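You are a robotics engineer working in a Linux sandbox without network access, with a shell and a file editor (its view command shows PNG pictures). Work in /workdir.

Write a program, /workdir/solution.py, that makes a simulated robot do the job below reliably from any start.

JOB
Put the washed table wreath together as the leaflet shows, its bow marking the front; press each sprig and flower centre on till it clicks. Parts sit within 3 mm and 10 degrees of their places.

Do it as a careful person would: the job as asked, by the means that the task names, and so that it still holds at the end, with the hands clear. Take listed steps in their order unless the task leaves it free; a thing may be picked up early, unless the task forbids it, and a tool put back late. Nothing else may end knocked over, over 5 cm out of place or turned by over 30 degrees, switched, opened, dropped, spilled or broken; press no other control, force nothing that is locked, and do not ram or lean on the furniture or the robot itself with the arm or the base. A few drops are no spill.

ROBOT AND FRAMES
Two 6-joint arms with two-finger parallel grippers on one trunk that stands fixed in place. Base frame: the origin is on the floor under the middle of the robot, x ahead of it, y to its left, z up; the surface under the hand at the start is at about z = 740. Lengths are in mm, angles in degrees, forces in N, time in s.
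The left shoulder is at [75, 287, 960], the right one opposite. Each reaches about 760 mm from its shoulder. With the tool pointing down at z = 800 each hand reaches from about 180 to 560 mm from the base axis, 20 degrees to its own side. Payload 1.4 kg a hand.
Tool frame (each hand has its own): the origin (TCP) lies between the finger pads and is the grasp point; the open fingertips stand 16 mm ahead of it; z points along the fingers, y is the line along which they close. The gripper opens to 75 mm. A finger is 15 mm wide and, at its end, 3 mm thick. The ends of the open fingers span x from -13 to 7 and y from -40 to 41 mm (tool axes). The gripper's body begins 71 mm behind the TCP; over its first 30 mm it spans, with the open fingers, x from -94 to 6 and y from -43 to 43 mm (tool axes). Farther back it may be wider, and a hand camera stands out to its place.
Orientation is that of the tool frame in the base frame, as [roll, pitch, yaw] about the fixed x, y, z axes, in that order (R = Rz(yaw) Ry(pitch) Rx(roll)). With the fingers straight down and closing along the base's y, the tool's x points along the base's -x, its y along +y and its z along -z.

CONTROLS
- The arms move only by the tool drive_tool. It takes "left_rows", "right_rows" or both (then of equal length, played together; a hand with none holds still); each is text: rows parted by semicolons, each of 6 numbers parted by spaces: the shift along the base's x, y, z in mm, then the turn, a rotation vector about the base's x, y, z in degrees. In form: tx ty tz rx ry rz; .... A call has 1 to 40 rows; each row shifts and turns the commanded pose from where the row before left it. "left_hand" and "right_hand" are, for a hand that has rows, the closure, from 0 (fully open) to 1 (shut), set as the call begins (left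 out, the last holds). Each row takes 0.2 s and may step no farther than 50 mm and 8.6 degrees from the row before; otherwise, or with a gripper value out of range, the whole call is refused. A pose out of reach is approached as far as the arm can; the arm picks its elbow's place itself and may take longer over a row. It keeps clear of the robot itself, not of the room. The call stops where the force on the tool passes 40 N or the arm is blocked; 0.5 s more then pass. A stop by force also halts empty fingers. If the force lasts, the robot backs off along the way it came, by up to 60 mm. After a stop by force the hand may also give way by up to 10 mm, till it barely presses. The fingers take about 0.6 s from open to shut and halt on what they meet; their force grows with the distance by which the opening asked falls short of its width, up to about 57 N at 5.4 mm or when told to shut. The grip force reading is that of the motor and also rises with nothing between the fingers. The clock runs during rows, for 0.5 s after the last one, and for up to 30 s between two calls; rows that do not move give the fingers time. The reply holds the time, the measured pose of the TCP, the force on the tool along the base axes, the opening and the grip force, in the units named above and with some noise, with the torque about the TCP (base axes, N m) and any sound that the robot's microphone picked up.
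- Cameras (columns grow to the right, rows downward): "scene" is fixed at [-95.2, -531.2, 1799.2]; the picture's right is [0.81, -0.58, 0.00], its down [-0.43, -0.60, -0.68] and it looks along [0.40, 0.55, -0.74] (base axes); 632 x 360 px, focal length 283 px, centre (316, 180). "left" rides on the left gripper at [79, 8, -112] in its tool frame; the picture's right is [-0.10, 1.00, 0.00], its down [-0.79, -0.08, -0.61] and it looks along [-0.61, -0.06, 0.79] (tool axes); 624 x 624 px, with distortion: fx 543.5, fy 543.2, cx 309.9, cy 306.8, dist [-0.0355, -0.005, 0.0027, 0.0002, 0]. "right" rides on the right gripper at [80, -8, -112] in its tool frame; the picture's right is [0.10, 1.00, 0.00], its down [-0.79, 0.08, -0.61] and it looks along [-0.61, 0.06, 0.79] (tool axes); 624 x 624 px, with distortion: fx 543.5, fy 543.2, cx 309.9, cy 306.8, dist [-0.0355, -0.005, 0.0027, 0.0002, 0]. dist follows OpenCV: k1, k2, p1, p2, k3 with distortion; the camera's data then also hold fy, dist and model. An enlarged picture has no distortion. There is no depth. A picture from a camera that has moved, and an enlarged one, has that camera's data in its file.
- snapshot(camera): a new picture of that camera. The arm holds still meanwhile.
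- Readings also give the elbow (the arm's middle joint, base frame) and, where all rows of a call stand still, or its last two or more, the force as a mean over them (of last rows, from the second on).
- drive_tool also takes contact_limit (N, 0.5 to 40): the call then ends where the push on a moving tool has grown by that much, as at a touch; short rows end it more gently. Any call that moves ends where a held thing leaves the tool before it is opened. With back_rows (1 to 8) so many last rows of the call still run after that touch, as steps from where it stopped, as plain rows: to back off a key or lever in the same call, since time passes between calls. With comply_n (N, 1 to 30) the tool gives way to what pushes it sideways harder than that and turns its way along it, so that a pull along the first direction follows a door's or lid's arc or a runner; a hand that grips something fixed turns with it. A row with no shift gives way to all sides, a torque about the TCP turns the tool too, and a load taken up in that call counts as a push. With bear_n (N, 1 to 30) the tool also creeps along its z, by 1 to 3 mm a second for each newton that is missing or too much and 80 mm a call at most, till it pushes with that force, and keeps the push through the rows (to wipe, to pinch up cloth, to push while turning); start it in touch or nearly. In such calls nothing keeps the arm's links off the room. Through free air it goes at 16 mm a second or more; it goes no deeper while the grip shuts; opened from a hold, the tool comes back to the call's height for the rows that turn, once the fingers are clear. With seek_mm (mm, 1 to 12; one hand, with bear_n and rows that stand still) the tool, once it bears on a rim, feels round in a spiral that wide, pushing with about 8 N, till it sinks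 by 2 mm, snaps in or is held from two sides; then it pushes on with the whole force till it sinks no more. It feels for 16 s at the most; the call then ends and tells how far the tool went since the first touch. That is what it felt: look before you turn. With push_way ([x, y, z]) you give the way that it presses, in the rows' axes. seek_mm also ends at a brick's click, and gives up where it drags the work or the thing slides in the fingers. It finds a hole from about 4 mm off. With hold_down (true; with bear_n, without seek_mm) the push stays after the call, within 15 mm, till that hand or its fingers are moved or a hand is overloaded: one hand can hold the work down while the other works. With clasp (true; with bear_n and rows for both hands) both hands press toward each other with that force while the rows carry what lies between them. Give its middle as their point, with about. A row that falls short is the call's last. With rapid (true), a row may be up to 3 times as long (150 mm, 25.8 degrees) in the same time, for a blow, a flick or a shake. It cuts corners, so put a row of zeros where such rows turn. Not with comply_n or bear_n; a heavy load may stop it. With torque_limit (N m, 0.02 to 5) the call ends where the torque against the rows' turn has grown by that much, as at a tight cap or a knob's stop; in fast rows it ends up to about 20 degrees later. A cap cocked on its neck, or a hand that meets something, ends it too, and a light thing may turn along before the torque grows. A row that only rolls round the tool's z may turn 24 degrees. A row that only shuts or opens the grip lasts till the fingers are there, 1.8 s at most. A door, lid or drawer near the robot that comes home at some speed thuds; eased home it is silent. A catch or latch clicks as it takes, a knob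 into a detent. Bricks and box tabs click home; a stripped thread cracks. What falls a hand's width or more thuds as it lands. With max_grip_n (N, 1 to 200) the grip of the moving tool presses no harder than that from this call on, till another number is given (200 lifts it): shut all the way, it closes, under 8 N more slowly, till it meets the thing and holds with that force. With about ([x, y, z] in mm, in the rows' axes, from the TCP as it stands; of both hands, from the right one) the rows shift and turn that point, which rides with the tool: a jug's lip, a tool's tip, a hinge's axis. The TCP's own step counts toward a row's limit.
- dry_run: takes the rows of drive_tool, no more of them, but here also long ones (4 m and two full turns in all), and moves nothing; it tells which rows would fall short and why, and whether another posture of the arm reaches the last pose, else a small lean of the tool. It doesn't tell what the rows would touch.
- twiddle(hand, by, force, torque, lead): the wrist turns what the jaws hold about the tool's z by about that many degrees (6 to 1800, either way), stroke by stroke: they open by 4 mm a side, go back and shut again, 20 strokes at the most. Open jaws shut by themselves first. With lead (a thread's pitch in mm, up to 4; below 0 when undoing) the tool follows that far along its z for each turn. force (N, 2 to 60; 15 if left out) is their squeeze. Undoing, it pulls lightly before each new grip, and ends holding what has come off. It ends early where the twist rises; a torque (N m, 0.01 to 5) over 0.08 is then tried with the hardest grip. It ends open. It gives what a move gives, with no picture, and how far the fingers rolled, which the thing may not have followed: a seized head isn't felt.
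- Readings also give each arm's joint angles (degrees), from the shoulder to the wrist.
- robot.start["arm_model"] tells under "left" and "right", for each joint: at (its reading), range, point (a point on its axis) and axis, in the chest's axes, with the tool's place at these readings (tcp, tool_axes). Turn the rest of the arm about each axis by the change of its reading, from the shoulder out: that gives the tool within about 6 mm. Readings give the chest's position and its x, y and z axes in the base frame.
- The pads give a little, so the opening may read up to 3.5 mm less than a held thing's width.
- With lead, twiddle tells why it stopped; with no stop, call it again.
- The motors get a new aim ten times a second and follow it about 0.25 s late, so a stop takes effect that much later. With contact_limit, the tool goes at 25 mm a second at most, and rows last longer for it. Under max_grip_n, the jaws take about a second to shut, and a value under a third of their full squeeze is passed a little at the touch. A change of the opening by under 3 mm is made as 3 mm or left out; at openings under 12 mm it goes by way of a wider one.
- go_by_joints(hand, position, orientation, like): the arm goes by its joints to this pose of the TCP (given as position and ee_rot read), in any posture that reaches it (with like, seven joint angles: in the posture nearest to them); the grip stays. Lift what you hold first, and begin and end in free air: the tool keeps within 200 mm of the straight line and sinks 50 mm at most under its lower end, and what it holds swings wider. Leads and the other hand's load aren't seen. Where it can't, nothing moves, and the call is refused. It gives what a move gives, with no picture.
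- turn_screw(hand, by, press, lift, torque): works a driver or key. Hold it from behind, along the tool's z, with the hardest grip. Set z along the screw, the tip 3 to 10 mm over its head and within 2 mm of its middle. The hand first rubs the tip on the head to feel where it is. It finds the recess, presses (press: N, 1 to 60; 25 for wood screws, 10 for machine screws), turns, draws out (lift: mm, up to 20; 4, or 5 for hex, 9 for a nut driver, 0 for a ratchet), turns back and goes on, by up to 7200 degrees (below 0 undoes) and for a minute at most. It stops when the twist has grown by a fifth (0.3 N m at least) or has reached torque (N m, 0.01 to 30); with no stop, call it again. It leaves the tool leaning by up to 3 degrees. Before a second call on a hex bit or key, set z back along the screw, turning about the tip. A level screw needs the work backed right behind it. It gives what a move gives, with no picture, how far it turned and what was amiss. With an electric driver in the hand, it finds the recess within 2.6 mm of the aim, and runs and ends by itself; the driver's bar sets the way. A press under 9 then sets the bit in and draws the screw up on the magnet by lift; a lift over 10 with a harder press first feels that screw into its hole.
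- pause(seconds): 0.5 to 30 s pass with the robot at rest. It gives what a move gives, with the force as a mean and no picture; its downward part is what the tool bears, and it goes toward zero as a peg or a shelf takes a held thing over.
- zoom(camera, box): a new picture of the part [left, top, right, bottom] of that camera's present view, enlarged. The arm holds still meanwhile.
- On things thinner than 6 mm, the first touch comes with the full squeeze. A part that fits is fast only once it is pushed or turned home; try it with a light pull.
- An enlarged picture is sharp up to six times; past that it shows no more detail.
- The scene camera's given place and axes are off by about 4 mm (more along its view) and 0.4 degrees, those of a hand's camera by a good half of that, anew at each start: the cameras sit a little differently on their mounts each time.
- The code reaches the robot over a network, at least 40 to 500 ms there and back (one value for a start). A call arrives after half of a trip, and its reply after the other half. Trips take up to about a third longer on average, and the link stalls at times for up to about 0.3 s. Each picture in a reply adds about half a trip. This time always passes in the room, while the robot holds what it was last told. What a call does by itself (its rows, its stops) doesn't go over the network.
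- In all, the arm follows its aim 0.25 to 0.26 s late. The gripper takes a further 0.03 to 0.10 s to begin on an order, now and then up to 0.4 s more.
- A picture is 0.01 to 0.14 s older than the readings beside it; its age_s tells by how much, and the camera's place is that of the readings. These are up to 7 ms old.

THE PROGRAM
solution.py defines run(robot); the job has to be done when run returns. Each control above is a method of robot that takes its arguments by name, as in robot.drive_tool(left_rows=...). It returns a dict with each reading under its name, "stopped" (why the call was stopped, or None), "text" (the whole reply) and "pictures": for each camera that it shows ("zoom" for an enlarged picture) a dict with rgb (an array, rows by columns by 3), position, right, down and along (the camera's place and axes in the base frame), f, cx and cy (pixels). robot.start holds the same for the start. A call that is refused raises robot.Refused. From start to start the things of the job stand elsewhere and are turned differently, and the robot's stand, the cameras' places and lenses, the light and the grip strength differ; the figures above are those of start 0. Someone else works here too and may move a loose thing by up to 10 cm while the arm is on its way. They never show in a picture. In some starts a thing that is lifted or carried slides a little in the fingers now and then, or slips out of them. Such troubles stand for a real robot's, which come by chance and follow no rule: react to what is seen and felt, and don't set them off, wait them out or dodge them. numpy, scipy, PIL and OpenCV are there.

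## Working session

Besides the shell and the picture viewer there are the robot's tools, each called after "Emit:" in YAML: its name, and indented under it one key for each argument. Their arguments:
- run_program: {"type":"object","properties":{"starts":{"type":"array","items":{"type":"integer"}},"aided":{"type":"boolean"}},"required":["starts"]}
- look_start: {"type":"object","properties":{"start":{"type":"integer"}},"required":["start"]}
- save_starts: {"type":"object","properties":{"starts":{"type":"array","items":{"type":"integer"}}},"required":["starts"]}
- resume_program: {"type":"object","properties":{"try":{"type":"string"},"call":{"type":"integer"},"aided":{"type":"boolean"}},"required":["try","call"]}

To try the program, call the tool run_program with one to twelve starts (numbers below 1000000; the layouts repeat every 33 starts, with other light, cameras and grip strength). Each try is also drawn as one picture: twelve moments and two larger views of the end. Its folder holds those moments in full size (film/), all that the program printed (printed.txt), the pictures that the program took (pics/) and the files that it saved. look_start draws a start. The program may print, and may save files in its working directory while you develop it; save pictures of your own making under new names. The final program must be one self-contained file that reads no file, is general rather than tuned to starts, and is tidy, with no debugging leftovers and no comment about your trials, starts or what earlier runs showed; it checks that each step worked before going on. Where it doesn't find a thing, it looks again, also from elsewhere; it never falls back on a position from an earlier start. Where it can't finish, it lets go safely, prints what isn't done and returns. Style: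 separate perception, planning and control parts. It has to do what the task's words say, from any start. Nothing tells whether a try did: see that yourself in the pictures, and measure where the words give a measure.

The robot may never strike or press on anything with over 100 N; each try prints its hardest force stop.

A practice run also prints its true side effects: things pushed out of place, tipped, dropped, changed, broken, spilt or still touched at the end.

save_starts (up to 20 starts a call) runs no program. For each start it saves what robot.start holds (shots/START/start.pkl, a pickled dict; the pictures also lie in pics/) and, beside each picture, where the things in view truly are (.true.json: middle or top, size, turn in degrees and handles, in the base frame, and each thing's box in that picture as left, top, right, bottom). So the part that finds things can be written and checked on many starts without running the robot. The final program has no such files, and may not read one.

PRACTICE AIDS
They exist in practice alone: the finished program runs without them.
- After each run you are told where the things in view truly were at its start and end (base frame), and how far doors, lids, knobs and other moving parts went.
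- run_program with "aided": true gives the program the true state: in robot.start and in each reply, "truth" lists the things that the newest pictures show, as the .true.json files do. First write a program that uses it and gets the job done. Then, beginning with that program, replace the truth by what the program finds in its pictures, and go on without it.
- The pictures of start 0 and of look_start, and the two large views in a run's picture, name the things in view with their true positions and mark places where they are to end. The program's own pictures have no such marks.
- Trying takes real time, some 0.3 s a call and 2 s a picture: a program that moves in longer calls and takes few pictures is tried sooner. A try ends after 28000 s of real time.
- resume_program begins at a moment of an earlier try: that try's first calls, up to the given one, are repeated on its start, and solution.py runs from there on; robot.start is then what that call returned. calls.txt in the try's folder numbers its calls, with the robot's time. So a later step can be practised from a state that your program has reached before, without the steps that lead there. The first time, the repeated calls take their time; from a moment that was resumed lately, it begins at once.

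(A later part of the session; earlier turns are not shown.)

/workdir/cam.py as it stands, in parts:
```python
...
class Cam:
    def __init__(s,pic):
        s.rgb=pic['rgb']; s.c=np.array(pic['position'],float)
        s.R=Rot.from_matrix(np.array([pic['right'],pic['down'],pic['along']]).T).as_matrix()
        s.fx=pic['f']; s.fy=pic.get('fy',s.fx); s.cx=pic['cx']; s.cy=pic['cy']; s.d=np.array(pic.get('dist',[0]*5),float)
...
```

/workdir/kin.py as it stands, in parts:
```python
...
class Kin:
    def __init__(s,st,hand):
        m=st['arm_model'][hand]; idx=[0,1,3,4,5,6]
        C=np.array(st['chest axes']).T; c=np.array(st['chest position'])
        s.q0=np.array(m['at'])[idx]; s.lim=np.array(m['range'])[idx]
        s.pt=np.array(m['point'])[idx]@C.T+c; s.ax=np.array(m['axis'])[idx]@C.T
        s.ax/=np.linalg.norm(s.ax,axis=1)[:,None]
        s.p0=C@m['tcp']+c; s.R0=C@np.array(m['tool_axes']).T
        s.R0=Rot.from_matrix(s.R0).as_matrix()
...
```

View /tmp/a.png

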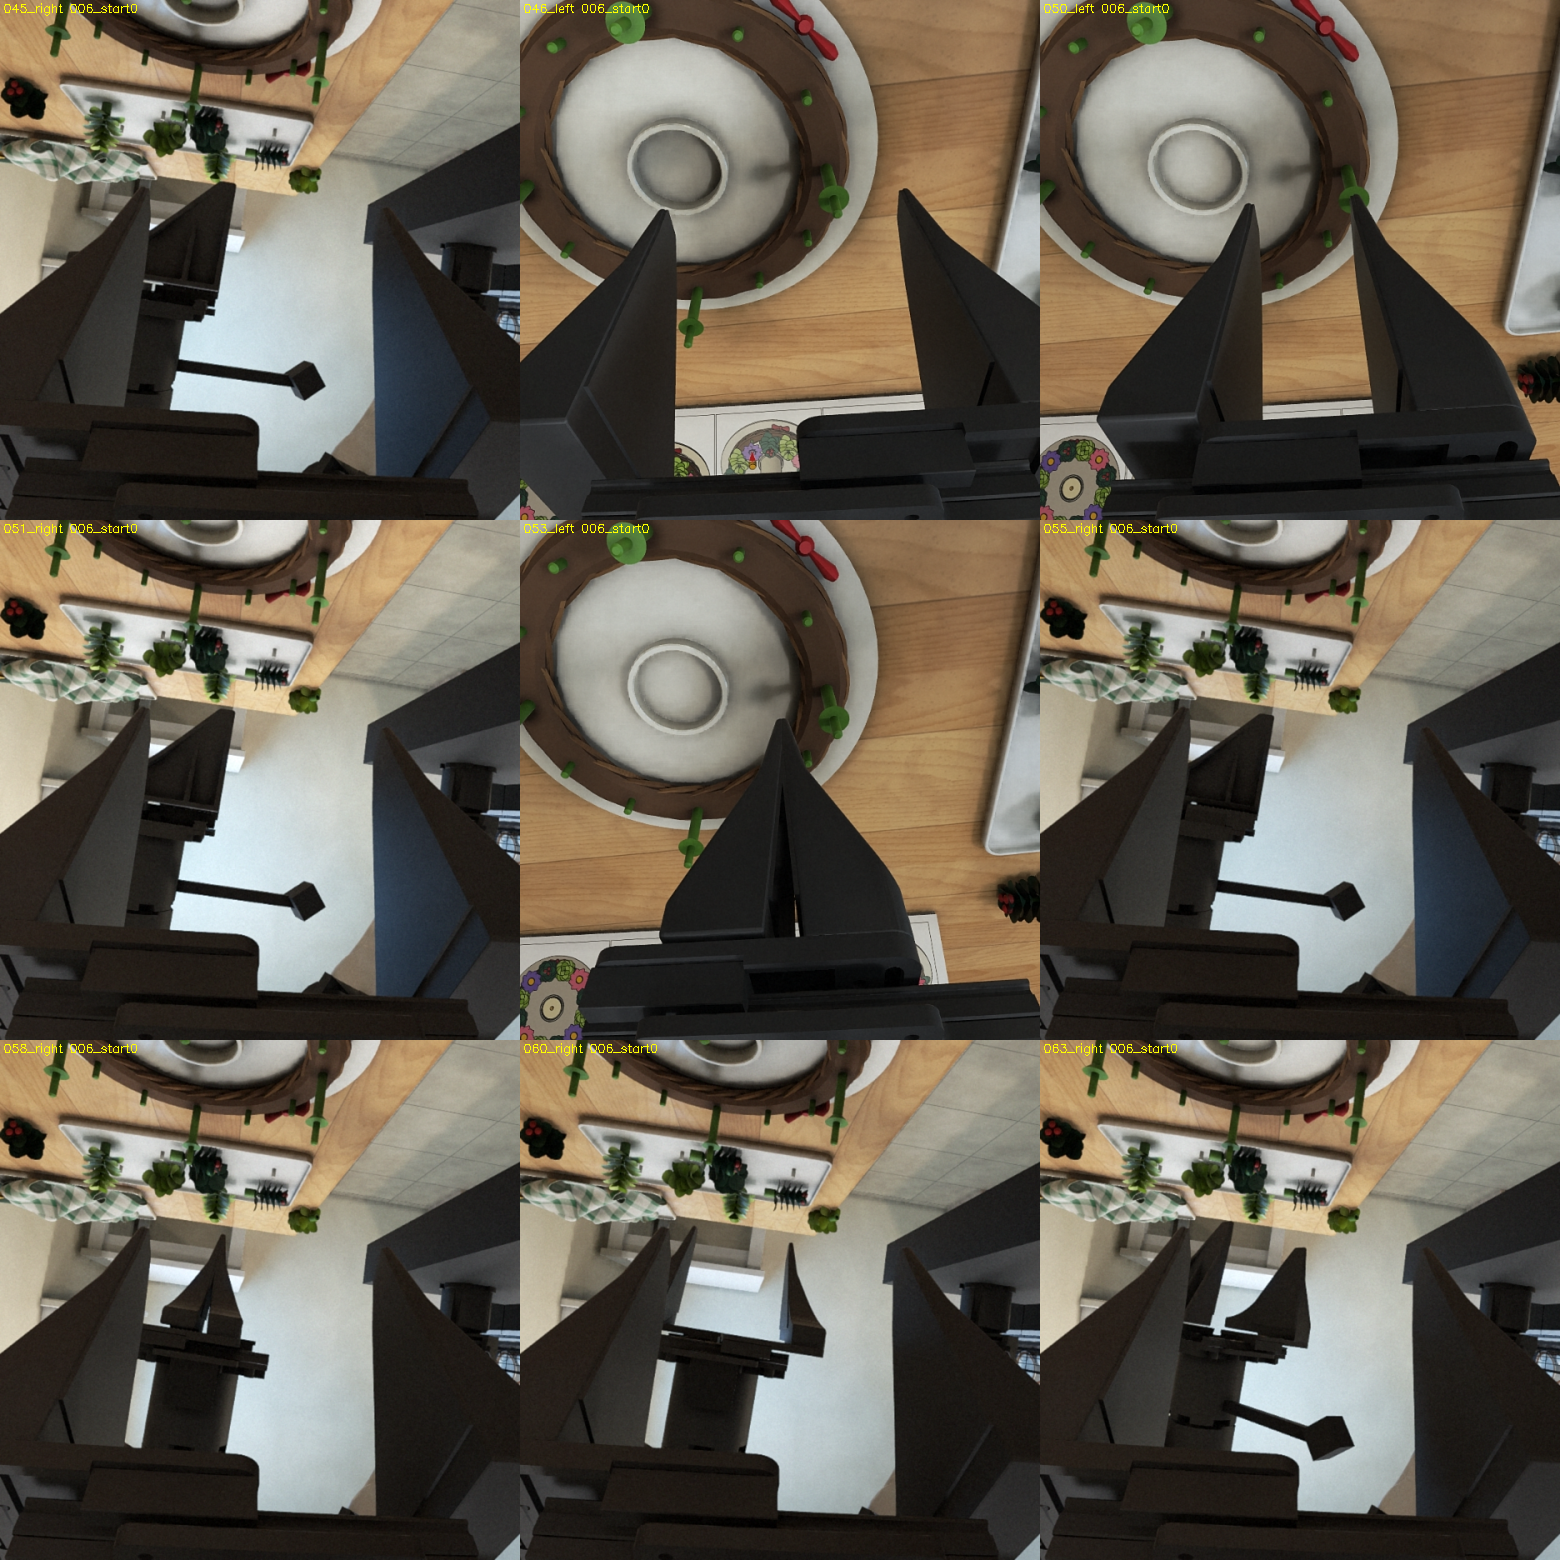

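```bash
mkdir -p /workdir/src; cd /workdir; cat > src/10_geometry.py <<'E'
import cv2
import numpy as np
from scipy.ndimage import map_coordinates
from scipy.optimize import least_squares
from scipy.spatial.transform import Rotation

# ======================================================================================
# GEOMETRY (mm and degrees; a pose is a 4 x 4 matrix, and most helpers take stacks)
# ======================================================================================

X, Y, Z = np.eye(3)
HANDS = ("left", "right")


def unit(v):
    v = np.asarray(v, float)
    return v / np.maximum(np.linalg.norm(v, axis=-1, keepdims=True), 1e-9)


def norm(v):
    return np.linalg.norm(v, axis=-1)


def heading(deg):
    a = np.radians(deg)
    return np.stack([np.cos(a), np.sin(a), np.zeros_like(a)], -1)


def bearing(v):
    return np.degrees(np.arctan2(v[..., 1], v[..., 0]))


def angle_between(a, b):
    return np.degrees(np.arccos(np.clip((unit(a) * unit(b)).sum(-1), -1, 1)))


def turn(axis, deg):
    """Rotation matrices about one axis."""
    x, y, z = unit(axis)
    cross = np.array([[0, -z, y], [z, 0, -x], [-y, x, 0]])
    a = np.radians(np.asarray(deg, float))[..., None, None]
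    return np.eye(3) + np.sin(a) * cross + (1 - np.cos(a)) * (cross @ cross)


def from_rotvec(v):
    return Rotation.from_rotvec(v, degrees=True).as_matrix()


def to_rotvec(matrix):
    return Rotation.from_matrix(matrix).as_rotvec(degrees=True)


def pose(position=(0, 0, 0), rotation=np.eye(3)):
    position, rotation = np.asarray(position, float), np.asarray(rotation, float)
    out = np.zeros(np.broadcast_shapes(position.shape[:-1], rotation.shape[:-2]) + (4, 4))
    out[..., :3, :3], out[..., :3, 3], out[..., 3, 3] = rotation, position, 1
    return out


def inverse(frame):
    back = np.swapaxes(frame[..., :3, :3], -1, -2)
    return pose(-(back @ frame[..., :3, 3:])[..., 0], back)


def apply(frame, points):
    """Points (n, 3) or one point, given in a frame (or in each of a stack), in the outer frame."""
    points = np.asarray(points, float)
    if points.ndim == 1:
        return frame[..., :3, :3] @ points + frame[..., :3, 3]
    return points @ np.swapaxes(frame[..., :3, :3], -1, -2) + frame[..., None, :3, 3]


def shifted(frame, step):
    return pose(frame[..., :3, 3] + step, frame[..., :3, :3])


def nudged(frame, six):
    """The frame shifted and turned by six numbers in its own axes."""
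    return frame @ pose(six[:3], from_rotvec(six[3:6]))


def axis_frame(origin, axis, x_hint=X):
    """A frame with its z along the axis."""
    z = unit(axis)
    x = x_hint if abs(z @ unit(x_hint)) < 0.99 else np.roll(x_hint, 1)
    x = unit(x - z * (x @ z))
    return pose(origin, np.stack([x, np.cross(z, x), z], -1))


def tool_down(yaw, pitch=0.0, lean=0.0):
    """Fingers down, the camera's side facing away from yaw; pitch tips the fingers toward yaw."""
    return turn(Z, yaw) @ turn(X, lean) @ turn(Y, -np.asarray(pitch, float)) @ np.diag([-1.0, 1.0, -1.0])


class Kinematics:
    """Closed-form kinematics of one arm: yaw, three parallel pitches, wrist yaw and roll."""

    JOINTS = [0, 1, 3, 4, 5, 6]
    STRAIGHT = np.array([0.0, 0.0, 90.0, 0.0, 90.0, 0.0])

    def __init__(self, start, hand):
        model = start["arm_model"][hand]
        chest = pose(start["chest position"], np.array(start["chest axes"]).T)
        at = np.array(model["at"])[self.JOINTS]
        axes = unit(np.array(model["axis"])[self.JOINTS])
        points = np.array(model["point"], float)[self.JOINTS]
        tool = pose(model["tcp"], Rotation.from_matrix(np.array(model["tool_axes"]).T).as_matrix())
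        self.start_tool = chest @ tool
        self.limits = np.array(model["range"])[self.JOINTS]
        moved = pose()
        for i in range(6):
            spin = turn(axes[i], self.STRAIGHT[i] - at[i])
            step = pose(points[i] - spin @ points[i], spin)
            points[i], axes[i] = apply(moved, points[i]), moved[:3, :3] @ axes[i]
            moved = moved @ step
        self.signs = np.sign([axes[0, 2], 1, 1, 1, axes[4, 2], axes[5, 0]])
        self.base = apply(chest, [points[0, 0], points[0, 1], points[1, 2]])
        self.shoulder = (points[1, 0] - points[0, 0]) * X
        self.upper, self.fore = (points[2] - points[1]) * [0, 0, 1], (points[3] - points[2]) * [1, 0, 1]
        self.wrist = (points[4, 0] - points[3, 0]) * X
        self.tool_offset = ((moved @ tool)[:3, 3] - points[3] - self.wrist) * [1, 0, 1]
        self.tool_axes = np.array([[0.0, 0, 1], [0, 1, 0], [-1, 0, 0]])

    def chain(self, joints):
        """The tool's pose, and the shoulder, elbow, wrist pitch and wrist yaw points."""
        a = (np.asarray(joints, float) - self.STRAIGHT) * self.signs
        plane = turn(Z, a[..., 0])
        pitch = np.cumsum(a[..., 1:4], -1)
        links = [plane @ turn(Y, pitch[..., i]) for i in range(3)]
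        points = [self.base + plane @ self.shoulder]
        for link, vector in zip(links, (self.upper, self.fore, self.wrist)):
            points.append(points[-1] + link @ vector)
        hand = links[2] @ turn(Z, a[..., 4]) @ turn(X, a[..., 5])
        return pose(points[-1] + hand @ self.tool_offset, hand @ self.tool_axes), np.stack(points, -2)

    def forward(self, joints):
        return self.chain(joints)[0]

    def inverse(self, tool):
        """Joint angles for the pose; NaN where it lies beyond the arm's length."""
        hand = tool[..., :3, :3] @ self.tool_axes.T
        wrist = tool[..., :3, 3] - hand @ self.tool_offset - self.base
        yaw = bearing(wrist)
        local = turn(Z, -yaw) @ hand
        swing = np.degrees(np.arcsin(np.clip(local[..., 1, 0], -1, 1)))
        pitch = np.degrees(np.arctan2(-local[..., 2, 0], local[..., 0, 0]))
        roll = np.degrees(np.arctan2(-local[..., 1, 2], local[..., 1, 1]))
        out = norm(wrist[..., :2]) - self.shoulder[0] - self.wrist[0] * np.cos(np.radians(pitch))
        up = wrist[..., 2] + self.wrist[0] * np.sin(np.radians(pitch))
        upper, fore, span = norm(self.upper), norm(self.fore), np.hypot(out, up)
        with np.errstate(invalid="ignore"):
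            bend = np.degrees(np.arccos((span**2 - upper**2 - fore**2) / (2 * upper * fore)))
            lift = np.degrees(np.arccos((span**2 + upper**2 - fore**2) / (2 * upper * span)))
        shoulder = np.degrees(np.arctan2(out, up)) - lift
        elbow = bend - np.degrees(np.arctan2(self.fore[0], self.fore[2]))
        return np.stack([yaw, shoulder, elbow, pitch - shoulder - elbow, swing, roll], -1) * self.signs + self.STRAIGHT

    def margin(self, joints):
        """Degrees to the nearest joint limit, the stretched elbow included."""
        low = self.limits[:, 0].copy()
        low[2] = max(low[2], 22.0)
        low[4] = max(low[4], 14.0)
        high = np.minimum(self.limits[:, 1], [180, 180, 180, 180, 166, 180])
        return np.nan_to_num(np.minimum(joints - low, high - joints).min(-1), nan=-99.0)

    def jacobian(self, joints):
        """The tool's shift (mm) and turn (degrees) per degree of each joint."""
        here, there = self.forward(joints), self.forward(joints + 0.01 * np.eye(6))
        return np.hstack([there[:, :3, 3] - here[:3, 3], to_rotvec(there[:, :3, :3] @ here[:3, :3].T)]).T / 0.01


class View:
    """One picture with its lens and the pose that the camera is believed to have."""

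    def __init__(self, picture):
        self.rgb = np.asarray(picture["rgb"])
        axes = np.array([picture["right"], picture["down"], picture["along"]], float).T
        self.stated = pose(picture["position"], Rotation.from_matrix(axes).as_matrix())
        self.pose = self.stated
        self.focal = np.array([picture["f"], picture.get("fy", picture["f"])], float)
        self.middle = np.array([picture["cx"], picture["cy"]], float)
        self.distortion = np.array(picture.get("dist", np.zeros(5)), float)
        self.size = np.array(self.rgb.shape[1::-1])

    @property
    def eye(self):
        return self.pose[:3, 3]

    def project(self, points, camera=None):
        camera = self.pose if camera is None else camera
        local = (np.asarray(points, float) - camera[:3, 3]) @ camera[:3, :3]
        depth = np.maximum(local[..., 2], 1.0)
        x, y = np.clip(local[..., 0] / depth, -1.6, 1.6), np.clip(local[..., 1] / depth, -1.6, 1.6)
        k1, k2, p1, p2, k3 = self.distortion
        r2 = x * x + y * y
        gain = 1 + r2 * (k1 + r2 * (k2 + r2 * k3))
        bent = np.stack([x * gain + 2 * p1 * x * y + p2 * (r2 + 2 * x * x),
                         y * gain + p1 * (r2 + 2 * y * y) + 2 * p2 * x * y], -1)
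        return bent * self.focal + self.middle

    def ray(self, pixels):
        pixels = np.asarray(pixels, float)
        matrix = np.array([[self.focal[0], 0, self.middle[0]], [0, self.focal[1], self.middle[1]], [0, 0, 1]])
        flat = cv2.undistortPoints(pixels.reshape(-1, 1, 2), matrix, self.distortion).reshape(-1, 2)
        return unit(np.c_[flat, np.ones(len(flat))] @ self.pose[:3, :3].T).reshape(pixels.shape[:-1] + (3,))

    def on_level(self, pixels, height):
        ray = self.ray(pixels)
        return self.eye + ray * ((height - self.eye[2]) / np.minimum(ray[..., 2], -1e-3))[..., None]

    def scale(self, point):
        """Pixels per millimetre at the point."""
        return self.focal[0] / max((point - self.eye) @ self.pose[:3, 2], 1.0)

    def inside(self, pixels, border=0):
        return ((pixels >= border) & (pixels <= self.size - 1 - border)).all(-1)


def sample(image, pixels):
    return map_coordinates(image, [pixels[..., 1], pixels[..., 0]], order=1, mode="nearest")
E
cat > /tmp/t.py <<'E'
import pickle,sys,glob; sys.path.insert(0,'/workdir')
exec(open('/workdir/src/10_geometry.py').read())
np.set_printoptions(precision=2,suppress=True,linewidth=200)
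st,log=pickle.load(open('runs/006_start0/log.pkl','rb'))
K={h:Kinematics(st,h) for h in HANDS}
print({k:v for k,v in vars(K['left']).items() if k not in('limits','start_tool')})
for r in log[:3]+log[-12:]:
    if 'left_position' in r:
        for h in HANDS:
            T=pose(r[h+'_position'],Rotation.from_euler('xyz',r[h+'_ee_rot'],degrees=True).as_matrix())
            q=K[h].inverse(T); print(q-np.array(r[h+'_joint angles'])[K[h].JOINTS],np.abs(K[h].forward(q)-T).max()<1e-6)
tiles=[]
for s in range(12):
    st=pickle.load(open(f'shots/{s}/start.pkl','rb'))
    row=[]
    for h in HANDS:
        k=Kinematics(st,h); v=View(st['pictures'][h]); M=inverse(k.start_tool)@v.stated
        if s<4: print(h,M[:3,3],M[:3,2],v.focal,v.middle,v.distortion,st[h+'_width'])
    v=View(st['pictures']['scene']); print(s,v.eye,v.pose[:3,2],v.focal,st['chest position'])
E
python3 /tmp/t.py
```

```text
{'signs': array([-1.,  1.,  1.,  1.,  1., -1.]), 'base': array([ 59.98, 300.12, 960.  ]), 'shoulder': array([20.02,  0.  ,  0.  ]), 'upper': array([ -0.  ,   0.  , 264.05]), 'fore': array([245.05,   0.  ,  59.92]), 'wrist': array([73.97,  0.  ,  0.  ]), 'tool_offset': array([166.29,   0.  , -44.1 ]), 'tool_axes': array([[ 0.,  0.,  1.],
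       [ 0.,  1.,  0.],
       [-1.,  0.,  0.]])}
[-0.02 -0.   -0.07  0.02  0.07  0.08] True
[-0.04 -0.1   0.03 -0.01 -0.02 -0.04] True
[-0.01  0.03 -0.02  0.02  0.05  0.02] True
[-0.06 -0.13  0.07 -0.03 -0.02 -0.06] True
[ 0.   -0.02 -0.02  0.06 -0.05  0.03] True
[-0.05 -0.06  0.03  0.04  0.   -0.05] True
[ 0.01  0.11 -0.23  0.13  0.02  0.01] True
[-0.03 -0.05  0.   -0.03  0.02 -0.01] True
[ 0.01  0.02 -0.11  0.    0.07  0.01] True
[-0.01 -0.04  0.02 -0.07  0.03  0.02] True
[ 0.08  0.06 -0.09 -0.01  0.04  0.08] True
[-0.04  0.02  0.01  0.11 -0.11 -0.1 ] True
[-0.02  0.02 -0.06 -0.02 -0.02 -0.01] True
[-0.02  0.01  0.05  0.06 -0.1  -0.07] True
[-0.02 -0.02  0.04 -0.03  0.09 -0.02] True
[-0.    0.06  0.05  0.12 -0.03 -0.15] True
left [  79.48    8.08 -112.01] [-0.61 -0.06  0.79] [543.5 543.2] [309.9 306.8] [-0.04 -0.01  0.    0.    0.  ] 75.0
right [  79.48   -7.52 -111.8 ] [-0.61  0.06  0.79] [543.5 543.2] [309.9 306.8] [-0.04 -0.01  0.    0.    0.  ] 75.0
0 [ -95.2 -531.2 1799.2] [ 0.4   0.55 -0.74] [282.9 282.9] [0.1, 0.1, 960.0]
left [  79.86    7.93 -112.1 ] [-0.61 -0.06  0.79] [543.5 543.2] [309.9 306.8] [-0.04 -0.01  0.    0.    0.  ] 74.9
right [  79.66   -7.91 -111.91] [-0.61  0.06  0.79] [543.5 543.2] [309.9 306.8] [-0.04 -0.01  0.    0.    0.  ] 74.9
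1 [   0.  -544.6 1803.7] [ 0.35  0.57 -0.75] [268.1 268.1] [0.0, 0.0, 959.9]
left [  79.56    8.05 -112.13] [-0.61 -0.06  0.79] [543.5 543.2] [309.9 306.8] [-0.04 -0.01  0.    0.    0.  ] 75.0
right [  79.53   -7.39 -111.84] [-0.61  0.06  0.79] [543.5 543.2] [309.9 306.8] [-0.04 -0.01  0.    0.    0.  ] 75.0
2 [   9.2  -67.8 2314.7] [ 0.28  0.34 -0.9 ] [242.6 242.6] [-0.1, -0.0, 959.9]
left [  78.88    7.76 -111.95] [-0.61 -0.06  0.79] [543.5 543.2] [309.9 306.8] [-0.04 -0.01  0.    0.    0.  ] 75.0
right [  79.01   -7.98 -111.69] [-0.61  0.06  0.79] [543.5 543.2] [309.9 306.8] [-0.04 -0.01  0.    0.    0.  ] 75.0
3 [ -38.7 -219.  2159.5] [ 0.33  0.47 -0.82] [278.1 278.1] [-0.1, 0.0, 960.0]
4 [  20.2  -10.  1488.2] [ 0.49 -0.07 -0.87] [278.5 278.5] [0.2, -0.1, 959.9]
5 [-779.3 -210.4 1459.2] [ 0.81  0.39 -0.43] [285.1 285.1] [-0.1, -0.1, 960.0]
6 [  27.5    4.1 1495.5] [ 0.58  0.03 -0.81] [222.9 222.9] [-0.1, 0.0, 959.9]
7 [-879.  2317.4 2237.7] [ 0.58 -0.4  -0.7 ] [410.2 410.2] [-0.2, -0.1, 960.0]
8 [-340.8  -83.8 2105.6] [ 0.48  0.39 -0.78] [365.8 365.8] [0.0, -0.0, 960.0]
9 [-1034.     44.5  2204.9] [ 0.68  0.29 -0.67] [363.2 363.2] [0.0, -0.1, 960.0]
10 [-202.   -38.1 2219.8] [ 0.38  0.36 -0.85] [290.3 290.3] [-0.1, -0.0, 959.9]
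11 [  19.3    6.7 1486.9] [ 0.48  0.05 -0.88] [229.2 229.2] [-0.0, -0.0, 959.9]
```

```bash
cd /workdir; python3 - <<'E'
import cv2,numpy as np
ims=[cv2.imread(f'shots/{s}/pics/000_scene.png') for s in range(2,11)]
ims=[cv2.resize(i,(560,319),interpolation=cv2.INTER_AREA) for i in ims]
cv2.imwrite('/tmp/a.png',np.vstack([np.hstack(ims[i:i+3]) for i in range(0,9,3)]))
ims=[cv2.resize(cv2.imread(f'shots/{s}/pics/000_{h}.png')[:480],(280,215),interpolation=cv2.INTER_AREA) for s in range(12) for h in('right','left')]
cv2.imwrite('/tmp/b.png',np.vstack([np.hstack(ims[i:i+6]) for i in range(0,24,6)]))
E
```

```text
(no output)
```

View /tmp/a.png

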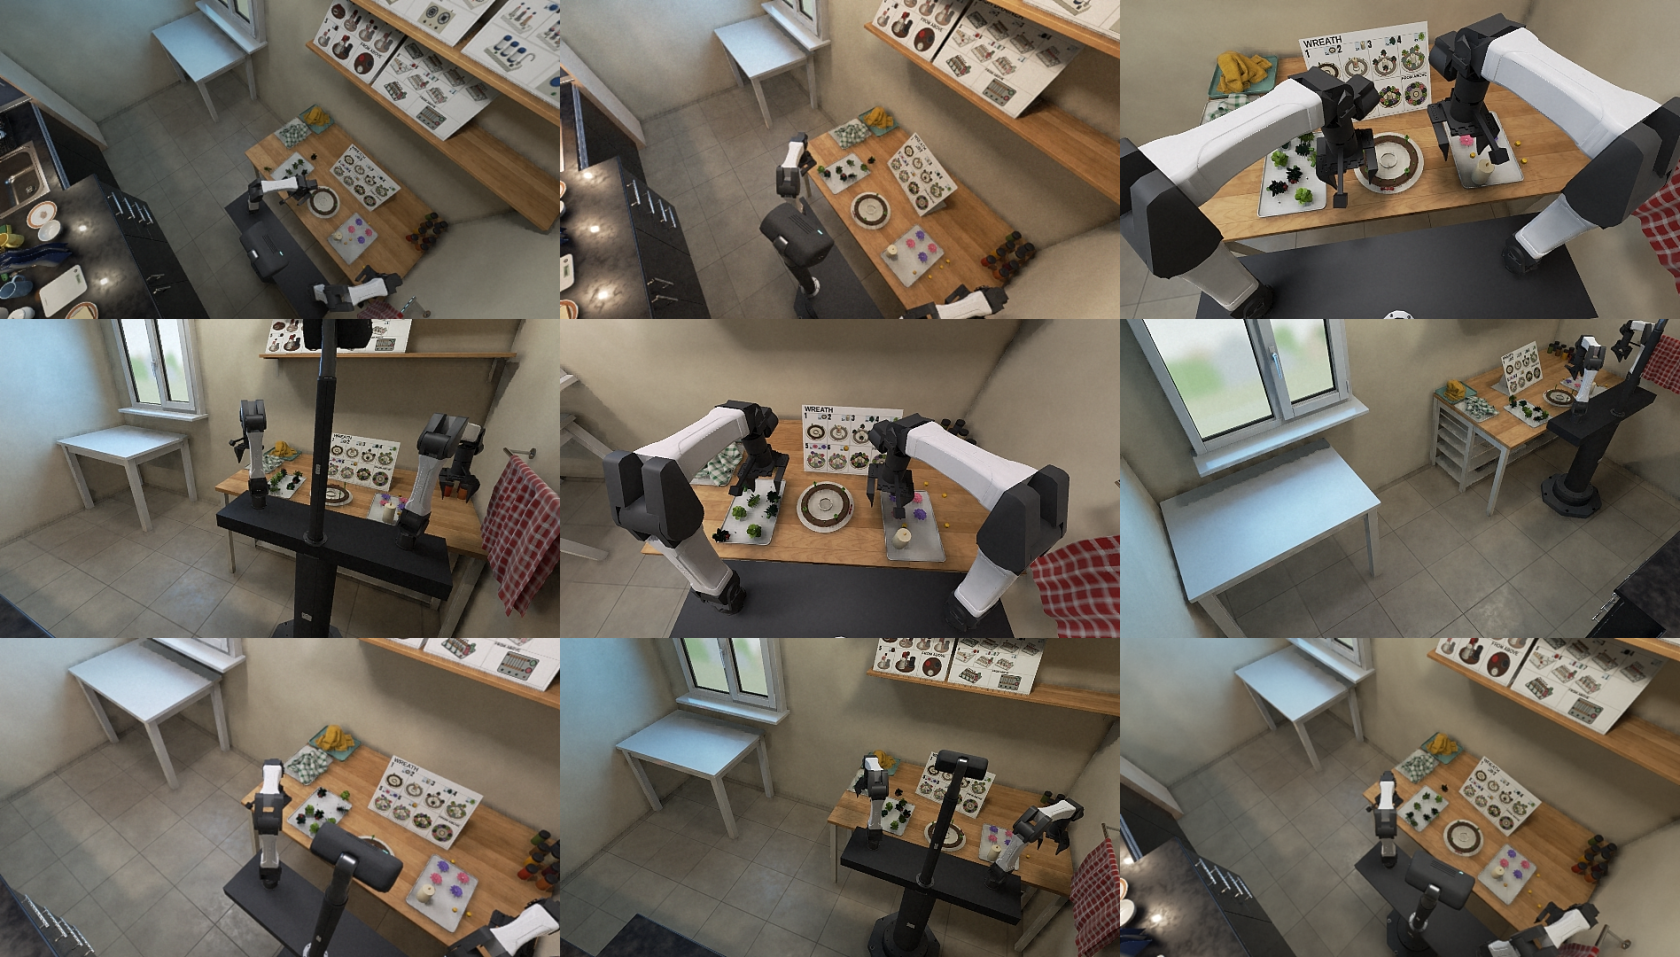

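View /tmp/b.png

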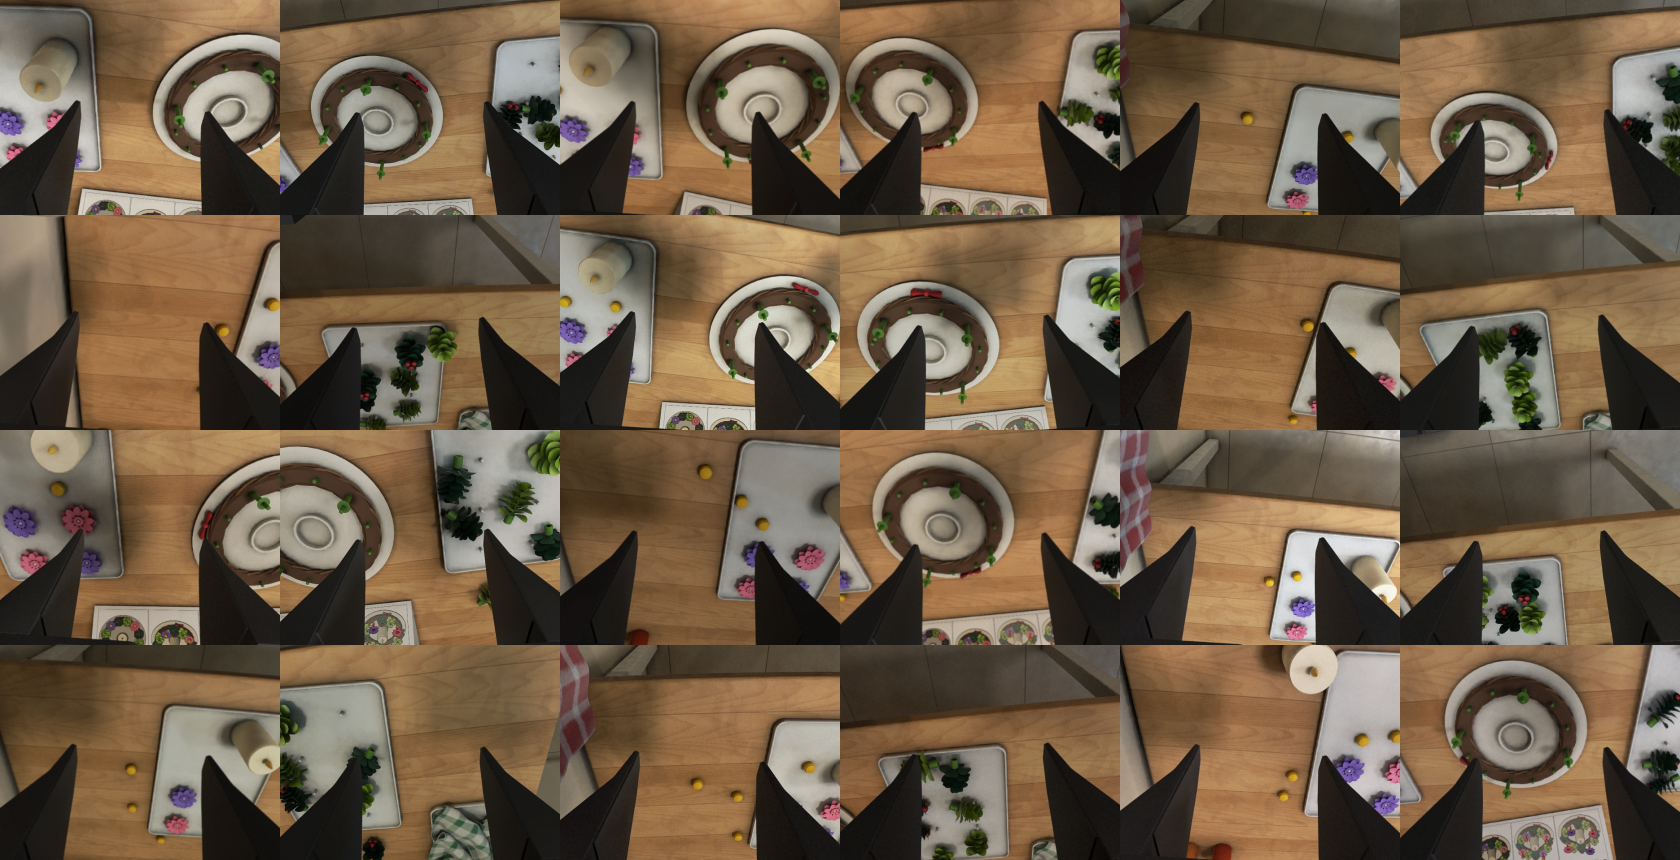

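```bash
cd /workdir; cat > src/20_model.py <<'E'


# ======================================================================================
# THE THINGS OF THE JOB
# ======================================================================================

TABLE_Z = 740.0
TRAY_Z = 744.0

# The ring's frame lies on the floor under its middle, with x toward the bow.
PLATE_RADIUS = 121.0
PEG_CIRCLE = 88.0
RING_TOP = 767.0
PEG_TOP, PEG_RADIUS = 779.0, 2.4
STEM_RADIUS, FLANGE_Z, FLANGE_RADIUS, STEM_TOP = 3.4, 803.0, 8.0, 818.0

# What the leaflet shows on the twelve pegs, anticlockwise from the bow as seen from above.
LEAFLET = ("berry", "purple", "leaf", "berry", "pink", "leaf") * 2
PEGS = PEG_CIRCLE * heading(15.0 + 30.0 * np.arange(12))
STEMS = (1, 4, 7, 10)


def peg_cylinders(index):
    """One peg as rows of x, y, bottom, top, radius."""
    x, y, _ = PEGS[index]
    if index not in STEMS:
        return [(x, y, RING_TOP, PEG_TOP, PEG_RADIUS)]
    return [(x, y, RING_TOP, FLANGE_Z - 0.2, STEM_RADIUS), (x, y, FLANGE_Z - 0.2, FLANGE_Z, FLANGE_RADIUS),
            (x, y, FLANGE_Z, STEM_TOP, PEG_RADIUS)]


def finger_corners(width, side):
    """Corner points (tool frame) of the thin front and of the thick root of one finger."""
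    def slab(z, x_low, x_high, thickness):
        return [(x, side * (width / 2 + y), z) for x in (x_low, x_high) for y in (0, thickness)]
    waist = slab(-22, -46, 6, 10)
    return np.array(slab(16, -8, 3, 3) + waist, float), np.array(waist + slab(-56, -86, 7, 30) + slab(-72, -86, 7, 30), float)
E
cat > src/30_ring.py <<'E'


# ======================================================================================
# PERCEPTION: outlines, the ring, and the arms' calibration on it
# ======================================================================================

def fill_hulls(view, point_sets):
    mask = np.zeros(view.rgb.shape[:2], np.uint8)
    for points in point_sets:
        hull = cv2.convexHull(view.project(points).astype(np.float32))
        cv2.fillConvexPoly(mask, np.round(np.clip(hull, -9000, 9000) * 16).astype(np.int32), 1, shift=4)
    return mask


def gripper_mask(view, tool, width, grow=10):
    """Where a hand's own camera sees its gripper."""
    parts = [corners for side in (-1, 1) for corners in finger_corners(width, side)]
    parts.append(np.array([(x, y, z) for x in (-60, 6) for y in (-70, 70) for z in (-95, -68)], float))
    mask = fill_hulls(view, [apply(tool, corners) for corners in parts])
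    reach = int(grow * view.focal[0] / 540)
    return cv2.distanceTransform(1 - mask, cv2.DIST_L2, 3) <= reach


def cylinder_points(cylinder, count=16):
    x, y, low, high, radius = cylinder
    rim = radius * heading(np.arange(count) * 360.0 / count) + [x, y, 0]
    return np.vstack([rim + low * Z, rim + high * Z])


def cylinder_outline(view, frame, cylinders, step=2.0):
    """Points (in the frame) on the joint outline of upright cylinders, and its normals in the picture."""
    eye = apply(inverse(frame), view.eye)
    points, tangents, outwards = [], [], []
    for x, y, low, high, radius in cylinders:
        toward, distance = bearing(eye - [x, y, 0]), np.hypot(eye[0] - x, eye[1] - y)
        half = np.degrees(np.arccos(min(1.0, radius / max(distance, 1e-6))))
        count = int(np.clip(4 * radius / step + 1, 4, 40))
        spread = (np.arange(count) + 0.5) / count
        far, near = toward + half + (360 - 2 * half) * spread, toward - half + 2 * half * spread
        rims = [(far if eye[2] > high else near, high), (near if eye[2] > low else far, low)]
        for angles, level in rims if distance > radius else [(360 * spread, high if eye[2] > high else low)]:
            points.append(radius * heading(angles) + [x, y, level])
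            tangents.append(heading(angles + 90))
            outwards.append(heading(angles))
        count = int((high - low) / step)
        for angle in (toward - half, toward + half) if distance > 2 * radius and count else ():
            levels = low + (high - low) * (np.arange(count) + 0.5) / count
            points.append(radius * heading(angle) + [x, y, 0] + levels[:, None] * Z)
            tangents.append(np.tile(Z, (count, 1)))
            outwards.append(np.tile(heading(angle), (count, 1)))
    points, tangents, outwards = map(np.vstack, (points, tangents, outwards))
    pixels = view.project(apply(frame, points))
    along = view.project(apply(frame, points + 0.1 * tangents)) - pixels
    normals = unit(along[:, ::-1] * [1, -1])
    normals *= np.sign((normals * (view.project(apply(frame, points + 0.1 * outwards)) - pixels)).sum(1))[:, None]
    covered = fill_hulls(view, [apply(frame, cylinder_points(c, 24)) for c in cylinders])
    free = view.inside(pixels, 8) & (sample(covered, pixels + 3 * normals) == 0)
    return points[free], normals[free]


def find_edges(strength, member, pixels, normals, reach, least, blur=1.0):
    """Along each normal, where the strength falls most on leaving the member mask."""
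    steps = np.arange(-reach - 2 * blur, reach + 2.01 * blur, 0.5 * blur)
    line = pixels[:, None] + steps[None, :, None] * normals[:, None]
    values, inside = sample(strength, line), sample(member, line) > 0.5
    fall, steps = values[:, :-4] - values[:, 4:], steps[2:-2]
    usable = fall * (inside[:, :-4] | np.c_[inside[:, :2], inside[:, :-6]])
    best = np.clip((usable * np.exp(-0.5 * (steps / (1.2 * reach))**2)).argmax(1), 1, len(steps) - 2)
    rows = np.arange(len(pixels))
    before, at, after = fall[rows, best - 1], fall[rows, best], fall[rows, best + 1]
    fine = np.clip(0.5 * (before - after) / np.minimum(before - 2 * at + after, -1e-6), -1, 1) * 0.5 * blur
    return pixels + (steps[best] + fine)[:, None] * normals, usable[rows, best] > least


def peg_colour(view):
    """How much greener than red each pixel is, and which pixels have the pegs' green."""
    red, green, blue = cv2.split(cv2.GaussianBlur(view.rgb.astype(np.float32), (0, 0), 0.7))
    return green - red, ((green > 1.15 * red + 3) & (green > 1.3 * blue + 3)).astype(np.float32)


def fit_cylinders(view, frame, cylinders, colour, reaches, slack):
    """The frame moved till the cylinders' outline lies on the coloured edges; slack is how far each
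    of its six freedoms may be off. Also gives the edges found and the share of the outline that matched."""
    strength, member = colour
    pivot = pose(np.mean([(c[0], c[1], c[3]) for c in cylinders], axis=0))
    start, change = frame @ pivot, np.zeros(6)
    for reach in reaches:
        points, normals = cylinder_outline(view, frame, cylinders)
        if len(points) < 6:
            return frame, None, 0.0
        edges, found = find_edges(strength, member, view.project(apply(frame, points)), normals, reach, 5.0)
        if found.sum() < 6:
            return frame, None, 0.0
        points, normals, edges = points[found], normals[found], edges[found]

        def misfit(six):
            moved = nudged(start, six * slack) @ inverse(pivot)
            across = ((view.project(apply(moved, points)) - edges) * normals).sum(1)
            return np.r_[np.sign(across) * np.sqrt(np.log1p((4 * across / reach)**2)), six]
        change = least_squares(misfit, change, method="lm").x
        frame = nudged(start, change * slack) @ inverse(pivot)
    close = np.abs(((view.project(apply(frame, points)) - edges) * normals).sum(1)) < 0.4 * reaches[-1]
    return frame, (points[close], normals[close], edges[close]), close.sum() / len(found)


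def top_down(view, height, x_range, y_range, cell):
    """The picture laid flat on a level: cell positions, their pixels, and their colours."""
    xs, ys = np.arange(*x_range, cell), np.arange(*y_range, cell)
    cells = np.stack(np.meshgrid(xs, ys, [height], indexing="ij"), -1)[:, :, 0]
    pixels = view.project(cells).astype(np.float32)
    pixels[((cells - view.eye) @ view.pose[:3, 2]) < 20] = -99
    return cells, pixels, cv2.remap(view.rgb, pixels, None, cv2.INTER_LINEAR)


def spot_ring(view, hidden):
    """The middle of the dark ring on its pale plate, and how well it matches (0 to 1)."""
    cell = 3.0
    cells, pixels, flat = top_down(view, 757.0, (100, 800), (-400, 500), cell)
    seen = view.inside(pixels) & (sample(hidden.astype(np.uint8), pixels) == 0)
    pale = np.log(flat[..., 2].astype(np.float32) + 12)
    span = np.arange(-42, 43) * cell
    radius = np.hypot(span[:, None], span[None])
    bright = ((radius > 36) & (radius < 64)) | ((radius > 110) & (radius < 118)) | (radius < 22)
    dark = (radius > 76) & (radius < 100)

    def total(image, kernel):
        return cv2.filter2D((image * seen).astype(np.float32), -1, kernel.astype(np.float32), borderType=cv2.BORDER_CONSTANT)
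    counts = [np.maximum(total(np.ones_like(pale), k), 1) for k in (bright, dark)]
    means = [total(pale, k) / n for k, n in zip((bright, dark), counts)]
    spread = sum(total(pale**2, k) / n - m**2 for k, n, m in zip((bright, dark), counts, means)) / 2
    gap = np.maximum(means[0] - means[1], 0) / 2
    score = gap**2 / (gap**2 + spread + 0.01) * np.minimum(1, np.minimum(counts[0] / bright.sum(), counts[1] / dark.sum()) / 0.55)
    best = np.unravel_index(score.argmax(), score.shape)
    return cells[best] * [1, 1, 0], float(score[best])


def match_pegs(view, ring, colour, pegs, shift, spins):
    """Coarse search: the ring's pose that lays most of the pegs on green."""
    points = np.array([(x, y, level) for i in pegs for x, y, low, high, _ in peg_cylinders(i) for level in [(low + high) / 2]])
    between = np.array([turn(Z, 15) @ PEGS[i] + RING_TOP * Z for i in pegs])
    distance = cv2.distanceTransform((colour[1] == 0).astype(np.uint8), cv2.DIST_L2, 3)
    steps = np.arange(-shift, shift + 1, 3)
    offsets = np.stack(np.meshgrid(steps, steps), -1).reshape(-1, 2)
    toward = unit(view.eye - apply(ring, RING_TOP * Z))
    best = (np.inf,)
    for spin in spins:
        for nearer in (-12, 0, 12):
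            trial = shifted(ring @ pose(rotation=turn(Z, spin)), nearer * toward)
            pixels = np.round(view.project(apply(trial, np.vstack([points, between])))[None] + offsets[:, None]).astype(int)
            seen = view.inside(pixels)
            pixels = np.clip(pixels, 0, view.size - 1)
            gaps = distance[pixels[..., 1], pixels[..., 0]]
            cost = np.where(seen, np.minimum(gaps, 12), 9)[:, :len(points)].sum(1) + 6 * (seen & (gaps < 1))[:, len(points):].sum(1)
            if cost.min() < best[0]:
                best = (cost.min(), trial, offsets[cost.argmin()])
    _, trial, offset = best
    swing = view.pose @ pose(rotation=from_rotvec(np.degrees([-offset[1], offset[0], 0] / view.focal[0])))
    wanted = view.project(apply(trial, points)) + offset
    trial = swing @ inverse(view.pose) @ trial @ pose(RING_TOP * Z)
    fine = least_squares(lambda six: np.r_[(view.project(apply(nudged(trial, six), points - RING_TOP * Z)) - wanted).ravel(), 3 * six[3:5]],
                         np.zeros(6), method="lm").x
    return nudged(trial, fine) @ pose(-RING_TOP * Z)


def fit_ring(view, ring, shift=60, spins=np.arange(-8, 9, 2), pegs=range(12)):
    """The ring's pose as this picture shows it, with the matched edges; None if it isn't seen well."""
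    colour = peg_colour(view)
    cylinders = [c for i in pegs for c in peg_cylinders(i)]
    ring = match_pegs(view, ring, colour, pegs, shift, spins)
    ring, edges, share = fit_cylinders(view, ring, cylinders, colour, (10, 6, 4, 3, 2.5), np.array([30, 30, 30, 8, 8, 8.0]))
    if edges is None or share < 0.5 or len(edges[0]) < 150:
        return None
    return ring, edges


def bow_votes(view, ring):
    """How much red lies where the bow would be, for each quarter turn of the ring."""
    red, green, blue = cv2.split(cv2.GaussianBlur(view.rgb.astype(np.float32), (0, 0), 1.0))
    mask = ((red > 2.2 * green) & (red > 1.9 * blue) & (red > 30)).astype(np.float32)
    patch = np.array([(x, y, z) for x in (104, 108, 112) for y in np.arange(-16, 17, 2) for z in (758, 762, 766)], float)
    pixels = [view.project(apply(ring @ pose(rotation=turn(Z, 90 * k)), patch)) for k in range(4)]
    return np.array([(sample(mask, p) * view.inside(p)).mean() for p in pixels])


class Calibration:
    """What is off in one arm: its joints' zero points and the camera's seat on the gripper."""

    def __init__(self, kinematics, start_view):
        self.kinematics = kinematics
        self.stated_mount = inverse(kinematics.start_tool) @ start_view.stated
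        self.offsets = np.zeros(6)
        self.mount_error = np.zeros(6)

    @property
    def mount(self):
        return nudged(self.stated_mount, self.mount_error)

    def joints_of(self, view):
        return self.kinematics.inverse(view.stated @ inverse(self.stated_mount))

    def camera(self, read_joints):
        return self.kinematics.forward(read_joints + self.offsets) @ self.mount


def calibrate(calibrations, sightings, ring):
    """Fit both arms' calibrations and the ring's place to sightings of (hand, joints, ring seen from the camera)."""
    probes = np.vstack([PEGS[::3] + PEG_TOP * Z, [[0, 0, 900.0]]])

    def unpack(values):
        for i, hand in enumerate(HANDS):
            calibrations[hand].offsets, calibrations[hand].mount_error = values[12 * i:12 * i + 6], values[12 * i + 6:12 * i + 12]
        return ring @ pose([values[24], values[25], 0], turn(Z, values[26]))

    def gaps(values):
        placed = apply(unpack(values), probes)
        return np.array([apply(calibrations[hand].camera(joints) @ seen, probes) - placed for hand, joints, seen in sightings])

    expected = np.r_[np.tile([1.0, 0.8, 1.2, 2.0, 1.5, 2.0, 1.5, 1.5, 2.0, 0.2, 0.2, 0.2], 2), 100, 100, 30]
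    values = least_squares(lambda v: np.r_[gaps(v).ravel() / 1.6, v / expected], np.zeros(27), loss="soft_l1", f_scale=2.0).x
    return unpack(values), np.sqrt((gaps(values)**2).sum(-1).mean(-1))
E
cat > /tmp/t.py <<'E'
import pickle,sys,glob,time
for f in sorted(glob.glob('/workdir/src/[123]*.py')): exec(open(f).read())
np.set_printoptions(precision=2,suppress=True,linewidth=200)
for s in range(12):
    st=pickle.load(open(f'shots/{s}/start.pkl','rb'))
    import json
    tr=[t for c in('scene','left','right') for t in json.load(open(f'shots/{s}/pics/000_{c}.true.json'))['things'] if 'ring' in t['name']][0]
    for h in HANDS:
        k=Kinematics(st,h); v=View(st['pictures'][h]); m=gripper_mask(v,k.start_tool,75)
        t=time.time(); c,sc=spot_ring(v,m); o=''
        if sc>.5:
            r=fit_ring(v,pose(c),30,np.arange(0,90,3))
            if r: o=(r[0][:3,3]+r[0][:3,2]*767-np.r_[tr['centre'][:2],767],round((bearing(r[0][:3,0])+90*bow_votes(v,r[0]).argmax()+90-tr['yaw']+180)%360-180,1),bow_votes(v,r[0]),len(r[1][0]))
        print(s,h,np.round(st[h+'_position']),c[:2]-tr['centre'][:2],round(sc,2),o,round(time.time()-t,1))
im=v.rgb.copy(); im[m,0]=150; cv2.imwrite('/tmp/a.png',im[...,::-1])
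for s in (0,1,7):
    st,log=pickle.load(open(f'runs/005_start{s}/log.pkl','rb'))
    t=[t for t in st['truth'] if 'ring' in t['name']][0]; ring=pose(np.r_[t['centre'][:2],0],turn(Z,t['yaw']-90))
    C={h:Calibration(Kinematics(st,h),View(st['pictures'][h])) for h in HANDS}; S=[]
    for r in log:
        v=View(r['pictures'][r['hand']]); f=fit_ring(v,ring)
        if f: S.append((r['hand'],C[r['hand']].joints_of(v),inverse(v.pose)@f[0]))
    r2,e=calibrate(C,S,ring); print(len(S),r2[:3,3]-ring[:3,3],bearing(r2[:3,0])-bearing(ring[:3,0]),e)
    for h in HANDS: print(C[h].offsets,C[h].mount_error)
E
time python3 /tmp/t.py
```

```text
0 left [ 253.  106. 1021.] [ 2. -6.] 0.86 (array([ 1.89, -6.56,  3.75]), np.float64(0.2), array([0.  , 0.55, 0.  , 0.  ], dtype=float32), 409) 0.2
0 right [ 301. -141.  975.] [-7. -6.] 0.86 (array([-3.06, -4.44, -4.1 ]), np.float64(-91.8), array([0., 0., 0., 0.], dtype=float32), 231) 0.2
1 left [ 258.   90. 1029.] [-20.   3.] 0.8 (array([-14.96,  -0.46,  -7.33]), np.float64(-2.5), array([0.58, 0.  , 0.  , 0.  ], dtype=float32), 345) 0.2
1 right [ 297. -150.  975.] [-5.  9.] 0.87 (array([-3.05,  9.4 , -2.22]), np.float64(2.4), array([0., 0., 0., 0.], dtype=float32), 371) 0.2
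2 left [295. 156. 996.] [-4.  6.] 0.88 (array([ 0.68,  4.65, -2.59]), np.float64(-0.4), array([0.38, 0.  , 0.  , 0.  ], dtype=float32), 362) 0.2
2 right [ 275. -442.  973.] [ -94. -366.] 0.17  0.0
3 left [208. 515. 976.] [138. 305.] 0.2  0.0
3 right [ 380. -440.  974.] [  72. -535.] 0.14  0.0
4 left [264.  62. 976.] [-10. -10.] 0.86 (array([-6.7 , -9.83, -1.57]), np.float64(-2.2), array([0.  , 0.71, 0.  , 0.  ], dtype=float32), 358) 0.2
4 right [ 277. -188. 1023.] [8. 2.] 0.77 (array([9.86, 1.67, 4.27]), np.float64(-2.7), array([0.  , 0.49, 0.  , 0.  ], dtype=float32), 342) 0.2
5 left [244. 489. 974.] [ 80. 277.] 0.29  0.0
5 right [ 281. -440.  974.] [  62. -365.] 0.15  0.0
6 left [347. 252. 975.] [14. -5.] 0.86 (array([10.71, -4.04,  3.61]), np.float64(-177.2), array([0., 0., 0., 0.], dtype=float32), 153) 0.1
6 right [ 313. -113.  976.] [-25.  16.] 0.66  0.1
7 left [ 260.   78. 1009.] [-10.  15.] 0.81 (array([-5.43, 12.77, -7.4 ]), np.float64(-1.0), array([0.53, 0.  , 0.  , 0.  ], dtype=float32), 416) 0.2
7 right [ 258. -471.  977.] [ -70. -351.] 0.13  0.0
8 left [245. 486. 975.] [-233.  372.] 0.15  0.0
8 right [ 280. -439. 1016.] [ 175. -369.] 0.22  0.0
9 left [284. 432. 973.] [ 99. 405.] 0.14  0.0
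9 right [ 239. -495. 1011.] [ -36. -339.] 0.12  0.0
10 left [228. 503. 974.] [ 11. 279.] 0.21  0.0
10 right [ 290. -419.  972.] [  32. -495.] 0.13  0.0
11 left [ 280.  180. 1016.] [-17.  -1.] 0.84 (array([-13.  ,  -1.08,  -4.85]), np.float64(-2.4), array([0.  , 0.  , 0.  , 0.24], dtype=float32), 434) 0.1
11 right [ 295. -411.  974.] [-104. -430.] 0.11  0.0
28 [-0.99  8.99  0.  ] 1.6146386736878355 [1.35 1.28 0.66 0.9  1.02 0.66 1.24 1.14 0.49 1.02 1.01 0.78 0.77 0.87 0.45 0.57 1.38 0.35 0.51 1.71 1.5  1.12 1.17 0.74 0.89 1.01 0.8  0.81]
[-1.3  -0.45  0.89  0.98  0.24 -0.03] [-1.55 -0.64  0.06 -0.03 -0.04  0.04]
[ 1.69 -0.02 -0.08 -1.67  0.77 -1.9 ] [-1.56 -0.17  0.52  0.04 -0.2  -0.09]
28 [-0.62 -5.48  0.  ] -0.8376673170447724 [1.25 1.47 0.83 0.88 0.95 0.92 0.82 0.9  1.03 0.66 0.52 0.44 1.05 1.31 1.67 1.51 0.87 1.01 1.43 1.44 1.25 0.85 1.89 1.2  1.14 0.7  0.9  1.1 ]
[ 1.15 -0.47  0.78 -1.92  1.27  2.47] [ 0.19 -0.51 -2.58  0.04  0.11  0.05]
[-0.89 -0.65  0.94  0.43  0.96  2.29] [ 1.97  0.34 -4.65 -0.05  0.1   0.02]
28 [ 8.52 -3.33  0.  ] -1.0977391961054082 [1.11 1.13 1.   0.92 0.56 0.96 0.87 1.23 1.1  0.62 1.34 1.31 0.89 0.82 1.1  1.38 1.78 1.35 1.35 1.34 1.36 1.55 2.05 1.78 1.15 1.83 1.53 1.36]
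[ 0.38 -0.48  0.48 -2.67  0.2   0.12] [-0.95 -1.19 -1.19 -0.   -0.04  0.01]
[-1.16 -0.08  0.57 -1.57 -1.39 -1.83] [ 0.88  0.39 -3.69 -0.24  0.01 -0.05]
real	0m16.262s
user	0m17.631s
sys	0m0.526s
```

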